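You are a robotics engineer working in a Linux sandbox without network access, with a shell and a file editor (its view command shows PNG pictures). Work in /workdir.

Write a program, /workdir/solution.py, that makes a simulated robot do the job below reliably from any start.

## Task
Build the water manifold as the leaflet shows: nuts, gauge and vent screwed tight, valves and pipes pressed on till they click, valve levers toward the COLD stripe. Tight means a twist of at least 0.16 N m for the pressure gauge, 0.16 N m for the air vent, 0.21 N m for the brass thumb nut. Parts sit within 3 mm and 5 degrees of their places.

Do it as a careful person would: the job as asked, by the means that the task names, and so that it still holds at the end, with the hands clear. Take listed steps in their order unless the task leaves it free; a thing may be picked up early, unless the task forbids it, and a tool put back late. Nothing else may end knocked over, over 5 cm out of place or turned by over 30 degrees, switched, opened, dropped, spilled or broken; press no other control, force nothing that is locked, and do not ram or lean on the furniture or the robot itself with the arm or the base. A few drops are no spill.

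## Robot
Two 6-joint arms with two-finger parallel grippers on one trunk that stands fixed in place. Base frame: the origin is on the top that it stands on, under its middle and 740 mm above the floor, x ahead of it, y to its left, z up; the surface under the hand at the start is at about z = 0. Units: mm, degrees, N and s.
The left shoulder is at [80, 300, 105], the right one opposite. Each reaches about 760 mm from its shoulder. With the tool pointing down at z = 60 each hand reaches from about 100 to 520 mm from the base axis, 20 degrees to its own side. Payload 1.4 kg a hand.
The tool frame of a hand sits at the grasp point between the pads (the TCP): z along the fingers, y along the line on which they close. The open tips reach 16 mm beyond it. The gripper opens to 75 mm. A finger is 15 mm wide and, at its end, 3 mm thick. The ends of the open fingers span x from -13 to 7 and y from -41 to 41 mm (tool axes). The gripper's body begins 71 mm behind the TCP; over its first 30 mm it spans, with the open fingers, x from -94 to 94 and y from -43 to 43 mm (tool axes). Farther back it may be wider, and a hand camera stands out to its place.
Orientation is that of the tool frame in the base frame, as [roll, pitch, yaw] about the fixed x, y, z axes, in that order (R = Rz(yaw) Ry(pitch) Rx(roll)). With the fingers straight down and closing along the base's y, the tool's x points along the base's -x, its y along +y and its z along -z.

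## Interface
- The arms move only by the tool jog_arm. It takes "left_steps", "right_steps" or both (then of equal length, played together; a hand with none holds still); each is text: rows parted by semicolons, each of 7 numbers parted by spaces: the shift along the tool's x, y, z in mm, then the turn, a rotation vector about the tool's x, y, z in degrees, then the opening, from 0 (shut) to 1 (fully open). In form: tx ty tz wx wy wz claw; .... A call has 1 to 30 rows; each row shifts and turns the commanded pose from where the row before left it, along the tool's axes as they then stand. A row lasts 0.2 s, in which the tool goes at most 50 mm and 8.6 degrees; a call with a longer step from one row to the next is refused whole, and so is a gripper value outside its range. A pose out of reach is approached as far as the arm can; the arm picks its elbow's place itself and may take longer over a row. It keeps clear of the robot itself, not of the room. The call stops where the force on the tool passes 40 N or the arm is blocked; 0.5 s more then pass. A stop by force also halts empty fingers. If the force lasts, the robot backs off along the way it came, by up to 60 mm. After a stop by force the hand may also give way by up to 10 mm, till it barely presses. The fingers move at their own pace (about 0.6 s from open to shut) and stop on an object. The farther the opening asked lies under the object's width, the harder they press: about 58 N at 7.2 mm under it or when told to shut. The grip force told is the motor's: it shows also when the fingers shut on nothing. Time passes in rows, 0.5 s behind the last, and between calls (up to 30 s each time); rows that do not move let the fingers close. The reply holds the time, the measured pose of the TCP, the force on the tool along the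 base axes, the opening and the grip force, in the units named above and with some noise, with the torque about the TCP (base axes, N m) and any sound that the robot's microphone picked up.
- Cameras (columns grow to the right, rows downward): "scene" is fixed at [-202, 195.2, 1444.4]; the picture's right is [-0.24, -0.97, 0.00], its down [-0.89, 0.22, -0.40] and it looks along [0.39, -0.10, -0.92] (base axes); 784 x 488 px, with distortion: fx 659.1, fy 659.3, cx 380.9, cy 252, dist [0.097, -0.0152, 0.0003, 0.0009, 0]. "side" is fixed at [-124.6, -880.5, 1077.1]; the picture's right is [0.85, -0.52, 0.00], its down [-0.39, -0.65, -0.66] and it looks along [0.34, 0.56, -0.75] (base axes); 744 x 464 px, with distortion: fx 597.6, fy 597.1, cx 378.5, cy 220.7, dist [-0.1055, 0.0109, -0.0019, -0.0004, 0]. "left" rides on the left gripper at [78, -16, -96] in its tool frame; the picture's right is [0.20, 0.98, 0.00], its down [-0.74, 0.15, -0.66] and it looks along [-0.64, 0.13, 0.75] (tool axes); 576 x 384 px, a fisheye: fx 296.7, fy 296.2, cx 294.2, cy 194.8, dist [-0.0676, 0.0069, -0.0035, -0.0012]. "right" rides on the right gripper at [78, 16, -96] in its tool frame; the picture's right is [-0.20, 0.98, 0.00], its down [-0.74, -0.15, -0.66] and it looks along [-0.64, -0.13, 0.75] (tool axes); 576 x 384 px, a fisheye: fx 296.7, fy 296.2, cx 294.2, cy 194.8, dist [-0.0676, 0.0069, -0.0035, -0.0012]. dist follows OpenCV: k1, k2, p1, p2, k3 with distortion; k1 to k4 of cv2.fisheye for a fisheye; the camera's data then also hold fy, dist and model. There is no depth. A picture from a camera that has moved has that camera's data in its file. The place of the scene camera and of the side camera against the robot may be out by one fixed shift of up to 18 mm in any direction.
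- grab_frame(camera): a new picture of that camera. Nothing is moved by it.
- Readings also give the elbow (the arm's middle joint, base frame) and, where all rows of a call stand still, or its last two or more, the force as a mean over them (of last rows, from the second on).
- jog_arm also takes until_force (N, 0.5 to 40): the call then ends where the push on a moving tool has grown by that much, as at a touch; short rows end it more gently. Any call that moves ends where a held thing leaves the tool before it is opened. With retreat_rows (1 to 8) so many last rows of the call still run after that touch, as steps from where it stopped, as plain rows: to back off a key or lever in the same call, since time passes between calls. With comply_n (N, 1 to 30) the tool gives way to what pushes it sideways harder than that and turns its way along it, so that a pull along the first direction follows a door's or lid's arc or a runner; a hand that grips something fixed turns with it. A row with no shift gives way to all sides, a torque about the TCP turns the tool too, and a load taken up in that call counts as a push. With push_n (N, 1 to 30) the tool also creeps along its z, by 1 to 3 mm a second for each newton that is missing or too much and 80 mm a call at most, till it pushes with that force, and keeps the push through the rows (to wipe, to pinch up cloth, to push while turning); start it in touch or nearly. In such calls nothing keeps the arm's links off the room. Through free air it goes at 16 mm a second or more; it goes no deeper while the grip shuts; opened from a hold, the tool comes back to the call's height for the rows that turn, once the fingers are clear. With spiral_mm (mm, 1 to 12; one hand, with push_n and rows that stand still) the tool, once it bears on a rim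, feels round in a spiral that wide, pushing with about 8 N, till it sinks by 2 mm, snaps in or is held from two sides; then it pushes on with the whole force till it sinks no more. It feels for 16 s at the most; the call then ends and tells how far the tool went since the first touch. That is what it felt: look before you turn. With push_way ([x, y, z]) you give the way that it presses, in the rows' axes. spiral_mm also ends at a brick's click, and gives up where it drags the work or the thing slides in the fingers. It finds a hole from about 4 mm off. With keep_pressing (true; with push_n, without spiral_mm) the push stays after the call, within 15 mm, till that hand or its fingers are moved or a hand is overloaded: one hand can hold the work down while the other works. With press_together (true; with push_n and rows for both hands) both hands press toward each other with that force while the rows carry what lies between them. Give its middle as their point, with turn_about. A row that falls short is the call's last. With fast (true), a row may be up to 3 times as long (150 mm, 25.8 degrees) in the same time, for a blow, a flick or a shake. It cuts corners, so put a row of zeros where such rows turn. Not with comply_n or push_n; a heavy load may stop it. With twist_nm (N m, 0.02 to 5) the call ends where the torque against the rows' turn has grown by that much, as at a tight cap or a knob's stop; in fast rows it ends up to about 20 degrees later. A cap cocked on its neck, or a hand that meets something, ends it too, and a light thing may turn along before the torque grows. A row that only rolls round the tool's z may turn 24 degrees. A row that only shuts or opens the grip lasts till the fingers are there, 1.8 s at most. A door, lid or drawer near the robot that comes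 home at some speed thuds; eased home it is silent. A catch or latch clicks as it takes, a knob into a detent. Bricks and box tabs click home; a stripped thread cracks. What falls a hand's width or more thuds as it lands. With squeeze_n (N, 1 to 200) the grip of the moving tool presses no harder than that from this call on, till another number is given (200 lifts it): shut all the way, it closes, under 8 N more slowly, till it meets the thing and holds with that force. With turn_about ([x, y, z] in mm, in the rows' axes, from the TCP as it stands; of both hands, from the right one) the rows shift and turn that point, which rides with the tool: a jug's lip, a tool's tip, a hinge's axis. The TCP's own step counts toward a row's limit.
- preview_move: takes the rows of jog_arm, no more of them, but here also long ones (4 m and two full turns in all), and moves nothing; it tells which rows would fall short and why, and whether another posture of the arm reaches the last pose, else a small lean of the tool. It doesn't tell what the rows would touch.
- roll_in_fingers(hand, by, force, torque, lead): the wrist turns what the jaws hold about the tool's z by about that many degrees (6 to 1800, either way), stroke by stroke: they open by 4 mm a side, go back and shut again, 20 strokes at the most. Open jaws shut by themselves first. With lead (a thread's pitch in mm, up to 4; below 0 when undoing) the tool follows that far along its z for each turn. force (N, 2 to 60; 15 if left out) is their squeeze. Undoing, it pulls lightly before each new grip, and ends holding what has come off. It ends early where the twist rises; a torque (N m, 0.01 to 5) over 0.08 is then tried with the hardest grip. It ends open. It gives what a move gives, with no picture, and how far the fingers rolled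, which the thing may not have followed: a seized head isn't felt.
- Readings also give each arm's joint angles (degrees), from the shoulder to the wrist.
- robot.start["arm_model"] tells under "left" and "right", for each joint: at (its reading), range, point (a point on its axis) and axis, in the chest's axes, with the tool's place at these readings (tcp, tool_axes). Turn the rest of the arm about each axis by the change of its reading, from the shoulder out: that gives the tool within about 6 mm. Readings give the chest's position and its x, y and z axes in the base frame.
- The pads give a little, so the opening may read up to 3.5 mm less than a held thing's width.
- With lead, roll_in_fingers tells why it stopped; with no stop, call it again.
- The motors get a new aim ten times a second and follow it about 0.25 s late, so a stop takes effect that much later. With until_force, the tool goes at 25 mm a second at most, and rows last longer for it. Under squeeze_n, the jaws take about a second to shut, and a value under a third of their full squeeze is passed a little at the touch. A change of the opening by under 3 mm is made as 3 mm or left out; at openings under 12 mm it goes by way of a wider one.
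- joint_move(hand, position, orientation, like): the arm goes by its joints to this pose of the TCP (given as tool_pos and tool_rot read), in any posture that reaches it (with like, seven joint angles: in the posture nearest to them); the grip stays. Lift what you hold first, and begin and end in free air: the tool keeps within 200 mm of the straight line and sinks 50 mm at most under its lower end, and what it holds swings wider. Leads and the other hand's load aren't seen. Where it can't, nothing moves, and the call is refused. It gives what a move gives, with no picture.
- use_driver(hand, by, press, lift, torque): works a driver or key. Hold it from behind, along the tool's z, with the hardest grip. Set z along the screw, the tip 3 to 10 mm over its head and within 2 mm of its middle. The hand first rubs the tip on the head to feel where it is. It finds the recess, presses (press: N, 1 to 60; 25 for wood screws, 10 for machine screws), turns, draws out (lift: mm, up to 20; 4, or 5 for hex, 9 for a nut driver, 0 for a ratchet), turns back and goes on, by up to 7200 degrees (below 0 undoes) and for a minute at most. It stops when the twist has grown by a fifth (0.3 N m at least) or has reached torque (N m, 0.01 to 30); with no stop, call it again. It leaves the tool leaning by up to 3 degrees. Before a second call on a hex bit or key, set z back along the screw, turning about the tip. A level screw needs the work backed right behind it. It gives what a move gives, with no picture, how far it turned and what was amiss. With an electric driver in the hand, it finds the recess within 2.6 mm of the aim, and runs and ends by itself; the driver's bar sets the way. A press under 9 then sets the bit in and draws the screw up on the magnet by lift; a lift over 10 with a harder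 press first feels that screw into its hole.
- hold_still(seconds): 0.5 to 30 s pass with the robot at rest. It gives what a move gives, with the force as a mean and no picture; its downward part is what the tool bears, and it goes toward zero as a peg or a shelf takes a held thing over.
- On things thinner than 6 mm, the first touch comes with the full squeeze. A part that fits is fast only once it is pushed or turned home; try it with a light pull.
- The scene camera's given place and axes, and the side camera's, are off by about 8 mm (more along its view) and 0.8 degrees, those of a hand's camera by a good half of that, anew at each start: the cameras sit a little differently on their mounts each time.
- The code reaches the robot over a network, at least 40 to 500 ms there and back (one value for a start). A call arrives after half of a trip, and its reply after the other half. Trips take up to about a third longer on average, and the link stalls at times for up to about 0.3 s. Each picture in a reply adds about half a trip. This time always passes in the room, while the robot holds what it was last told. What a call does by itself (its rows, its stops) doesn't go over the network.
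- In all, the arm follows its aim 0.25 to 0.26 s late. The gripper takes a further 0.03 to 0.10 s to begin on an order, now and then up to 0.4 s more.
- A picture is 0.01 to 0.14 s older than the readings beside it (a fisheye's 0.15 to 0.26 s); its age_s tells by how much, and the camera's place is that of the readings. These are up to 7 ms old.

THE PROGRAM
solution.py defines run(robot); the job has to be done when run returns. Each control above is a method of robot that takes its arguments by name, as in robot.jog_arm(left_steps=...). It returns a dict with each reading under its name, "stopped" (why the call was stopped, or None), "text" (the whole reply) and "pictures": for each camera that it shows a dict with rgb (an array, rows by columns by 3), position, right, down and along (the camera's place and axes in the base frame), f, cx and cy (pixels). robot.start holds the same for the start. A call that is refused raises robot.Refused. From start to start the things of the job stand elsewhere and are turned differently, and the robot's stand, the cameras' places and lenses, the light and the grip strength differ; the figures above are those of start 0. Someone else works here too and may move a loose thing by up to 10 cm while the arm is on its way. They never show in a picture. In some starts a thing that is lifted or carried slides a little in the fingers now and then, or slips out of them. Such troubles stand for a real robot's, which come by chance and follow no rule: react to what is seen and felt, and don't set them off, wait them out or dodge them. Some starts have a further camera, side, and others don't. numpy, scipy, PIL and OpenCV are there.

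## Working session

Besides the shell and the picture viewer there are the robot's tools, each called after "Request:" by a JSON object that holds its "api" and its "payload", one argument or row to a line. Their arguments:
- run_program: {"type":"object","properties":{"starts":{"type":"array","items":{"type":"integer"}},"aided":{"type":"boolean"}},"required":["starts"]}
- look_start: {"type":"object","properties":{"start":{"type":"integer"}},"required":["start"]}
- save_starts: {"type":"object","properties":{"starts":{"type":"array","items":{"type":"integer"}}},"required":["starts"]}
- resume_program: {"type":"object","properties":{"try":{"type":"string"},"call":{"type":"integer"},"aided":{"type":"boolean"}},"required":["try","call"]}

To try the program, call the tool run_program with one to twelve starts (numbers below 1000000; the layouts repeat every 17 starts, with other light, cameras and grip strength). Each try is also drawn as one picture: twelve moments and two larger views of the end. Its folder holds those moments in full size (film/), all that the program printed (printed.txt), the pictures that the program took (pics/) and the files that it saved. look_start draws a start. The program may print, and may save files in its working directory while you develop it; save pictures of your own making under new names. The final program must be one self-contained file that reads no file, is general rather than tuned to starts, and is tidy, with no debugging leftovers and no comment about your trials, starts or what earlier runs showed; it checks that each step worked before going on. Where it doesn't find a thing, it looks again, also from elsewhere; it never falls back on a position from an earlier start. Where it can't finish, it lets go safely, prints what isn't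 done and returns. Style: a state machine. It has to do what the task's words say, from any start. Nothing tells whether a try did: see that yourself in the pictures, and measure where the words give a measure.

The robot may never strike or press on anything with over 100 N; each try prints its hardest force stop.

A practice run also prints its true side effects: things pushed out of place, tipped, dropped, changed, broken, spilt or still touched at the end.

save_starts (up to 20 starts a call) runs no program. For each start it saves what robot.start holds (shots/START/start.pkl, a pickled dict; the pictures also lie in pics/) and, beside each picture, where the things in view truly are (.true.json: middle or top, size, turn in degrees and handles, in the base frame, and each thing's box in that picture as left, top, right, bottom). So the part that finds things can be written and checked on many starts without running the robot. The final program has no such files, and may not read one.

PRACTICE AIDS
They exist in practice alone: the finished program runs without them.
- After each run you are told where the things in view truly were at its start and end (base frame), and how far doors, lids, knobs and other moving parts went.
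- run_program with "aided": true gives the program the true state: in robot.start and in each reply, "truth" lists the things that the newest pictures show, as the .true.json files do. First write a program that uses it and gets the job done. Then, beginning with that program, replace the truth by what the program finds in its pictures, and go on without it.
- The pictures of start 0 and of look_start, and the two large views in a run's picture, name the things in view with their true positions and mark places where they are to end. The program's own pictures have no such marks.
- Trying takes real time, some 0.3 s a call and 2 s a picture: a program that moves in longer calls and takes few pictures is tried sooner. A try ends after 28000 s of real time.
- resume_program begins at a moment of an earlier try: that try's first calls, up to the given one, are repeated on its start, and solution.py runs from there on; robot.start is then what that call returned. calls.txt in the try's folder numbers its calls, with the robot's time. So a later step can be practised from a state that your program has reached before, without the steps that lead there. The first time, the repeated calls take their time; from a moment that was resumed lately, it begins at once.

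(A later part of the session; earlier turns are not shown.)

View /workdir/v/end_hand.png

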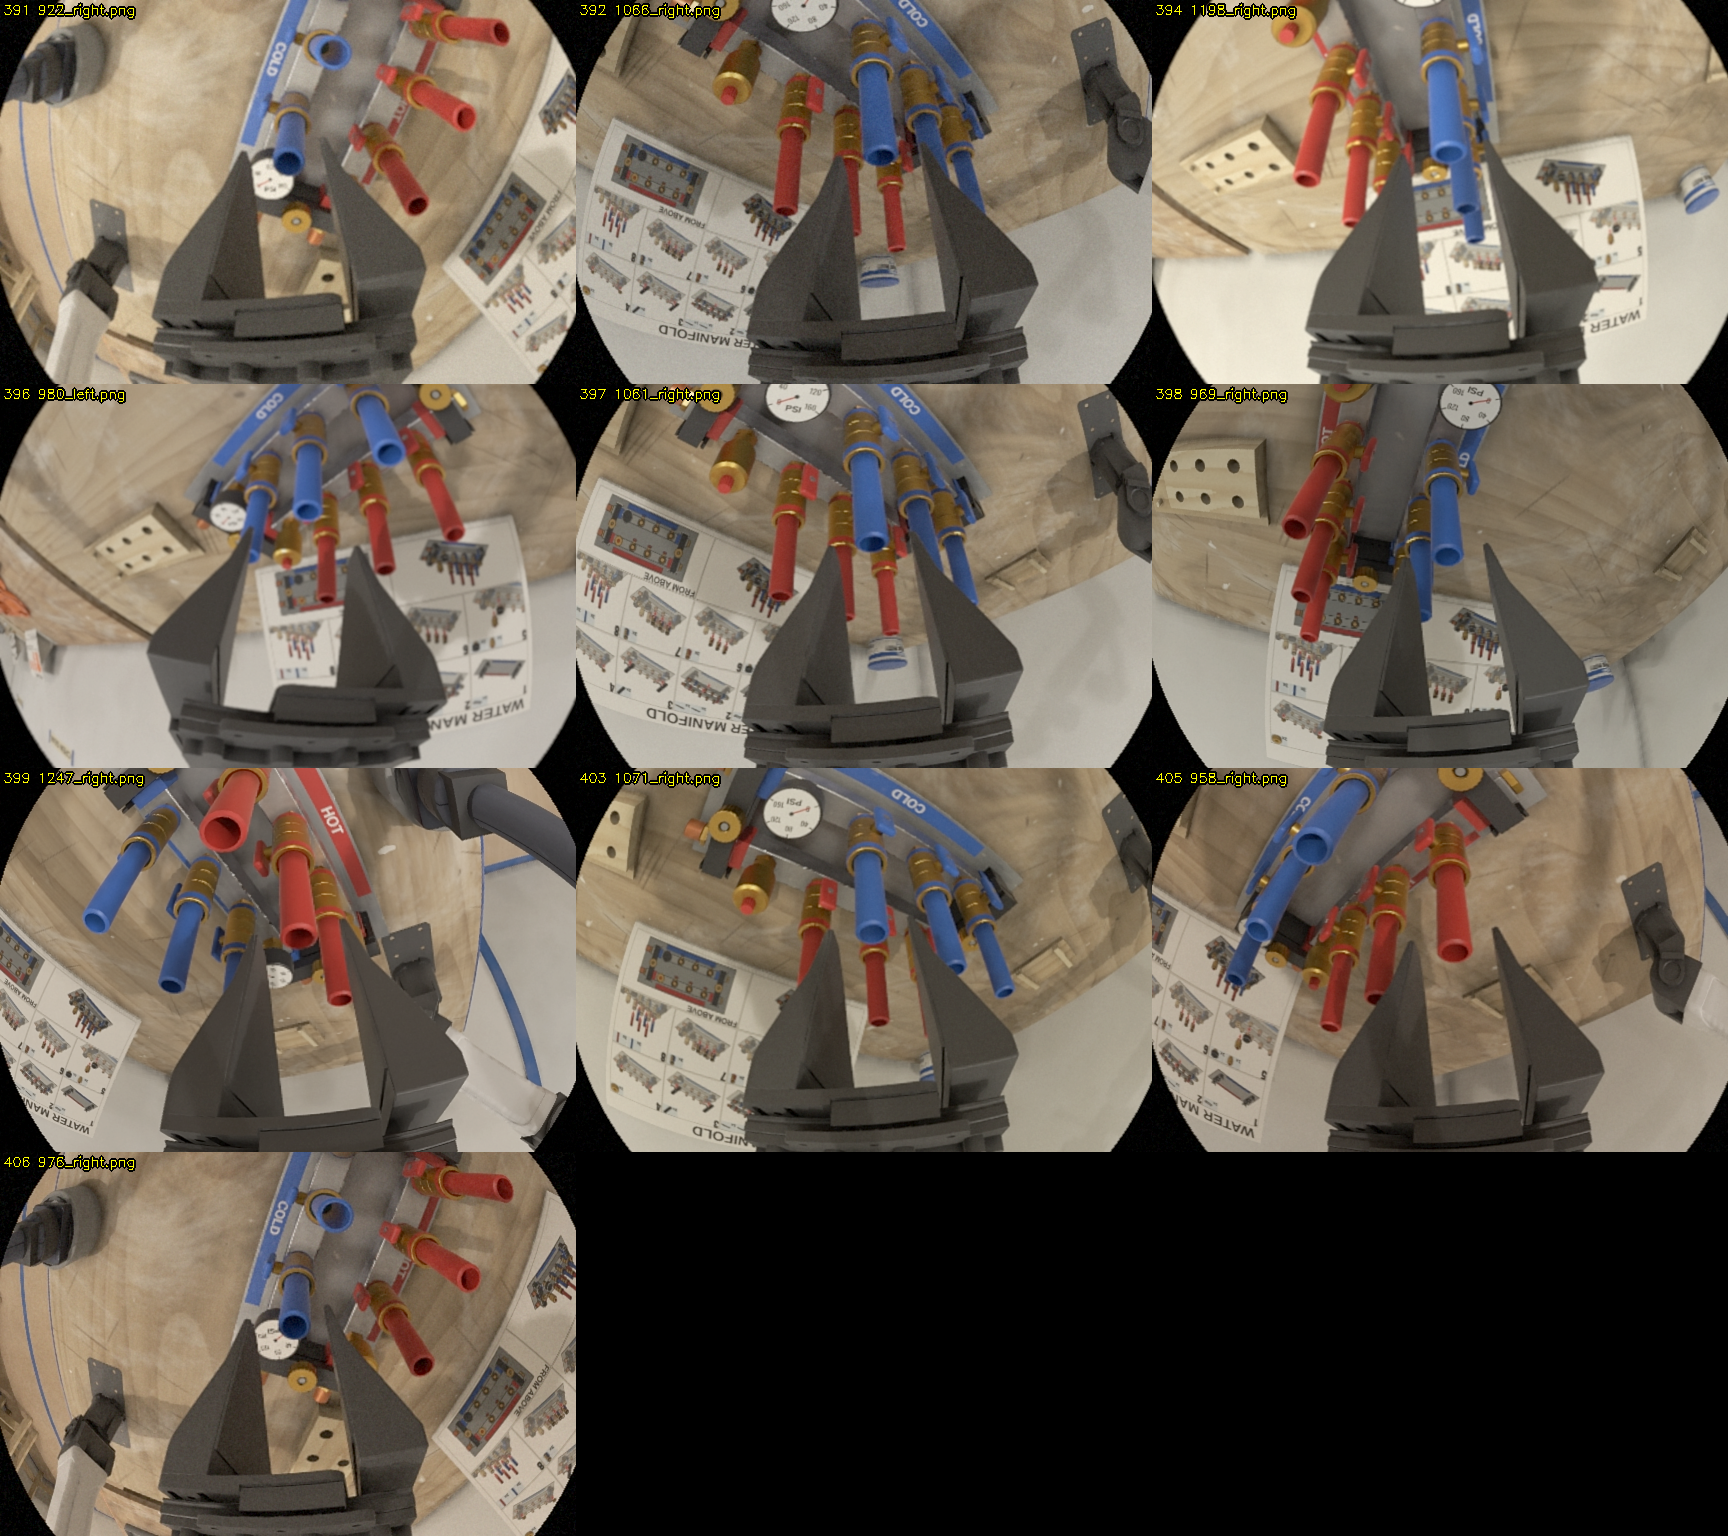

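View /workdir/v/end_scene.png

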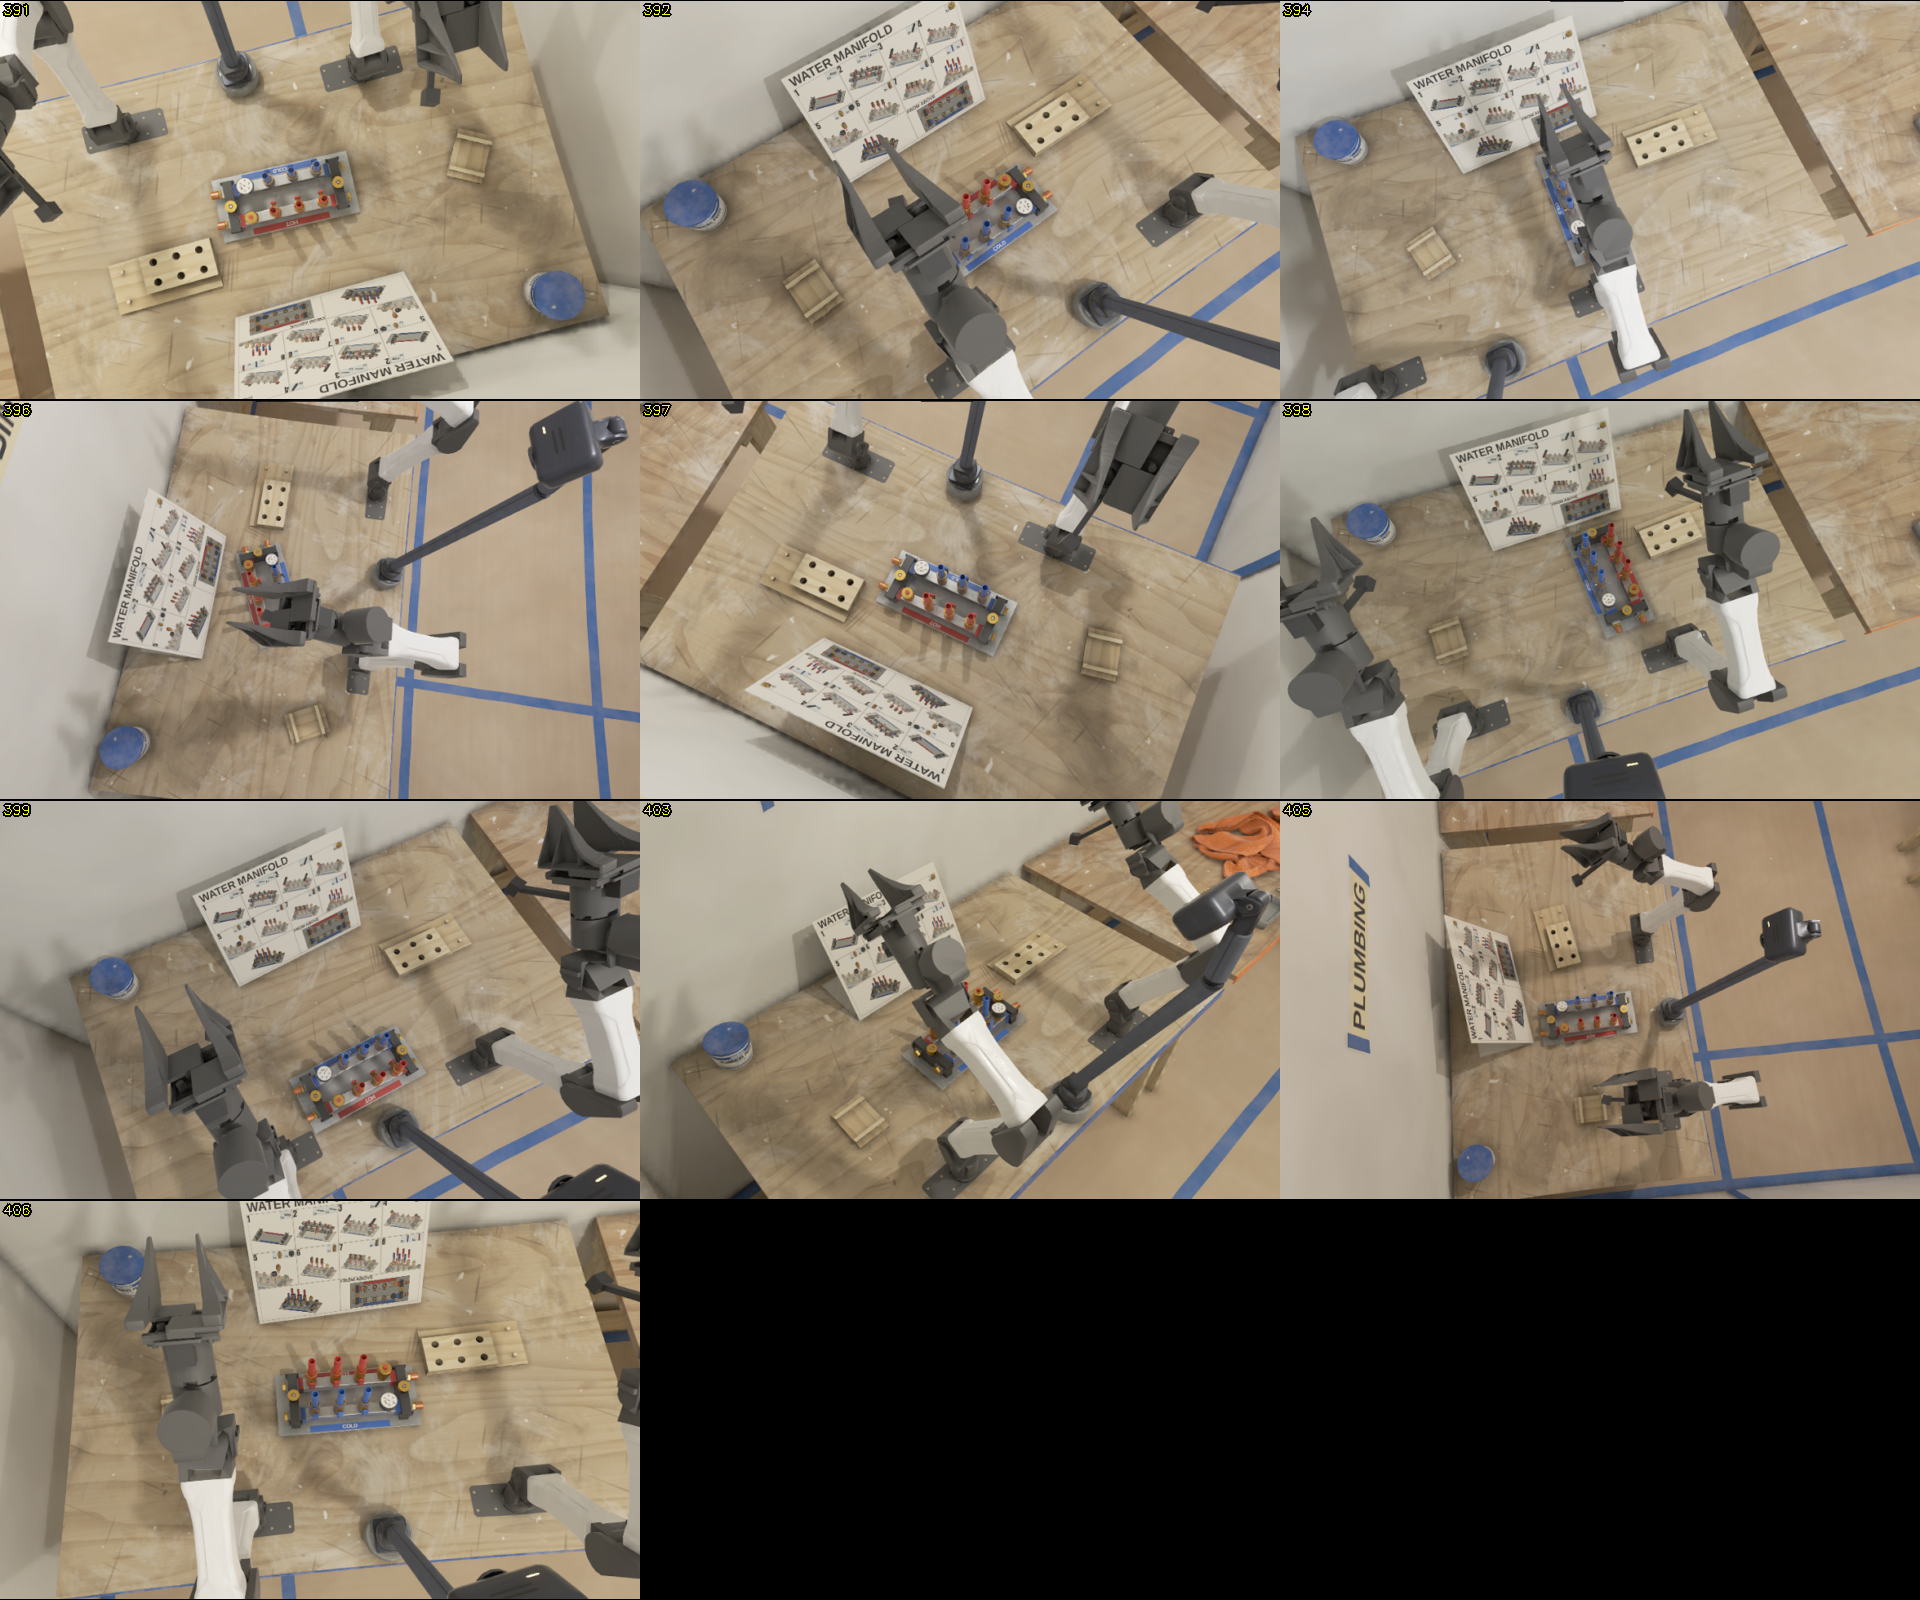

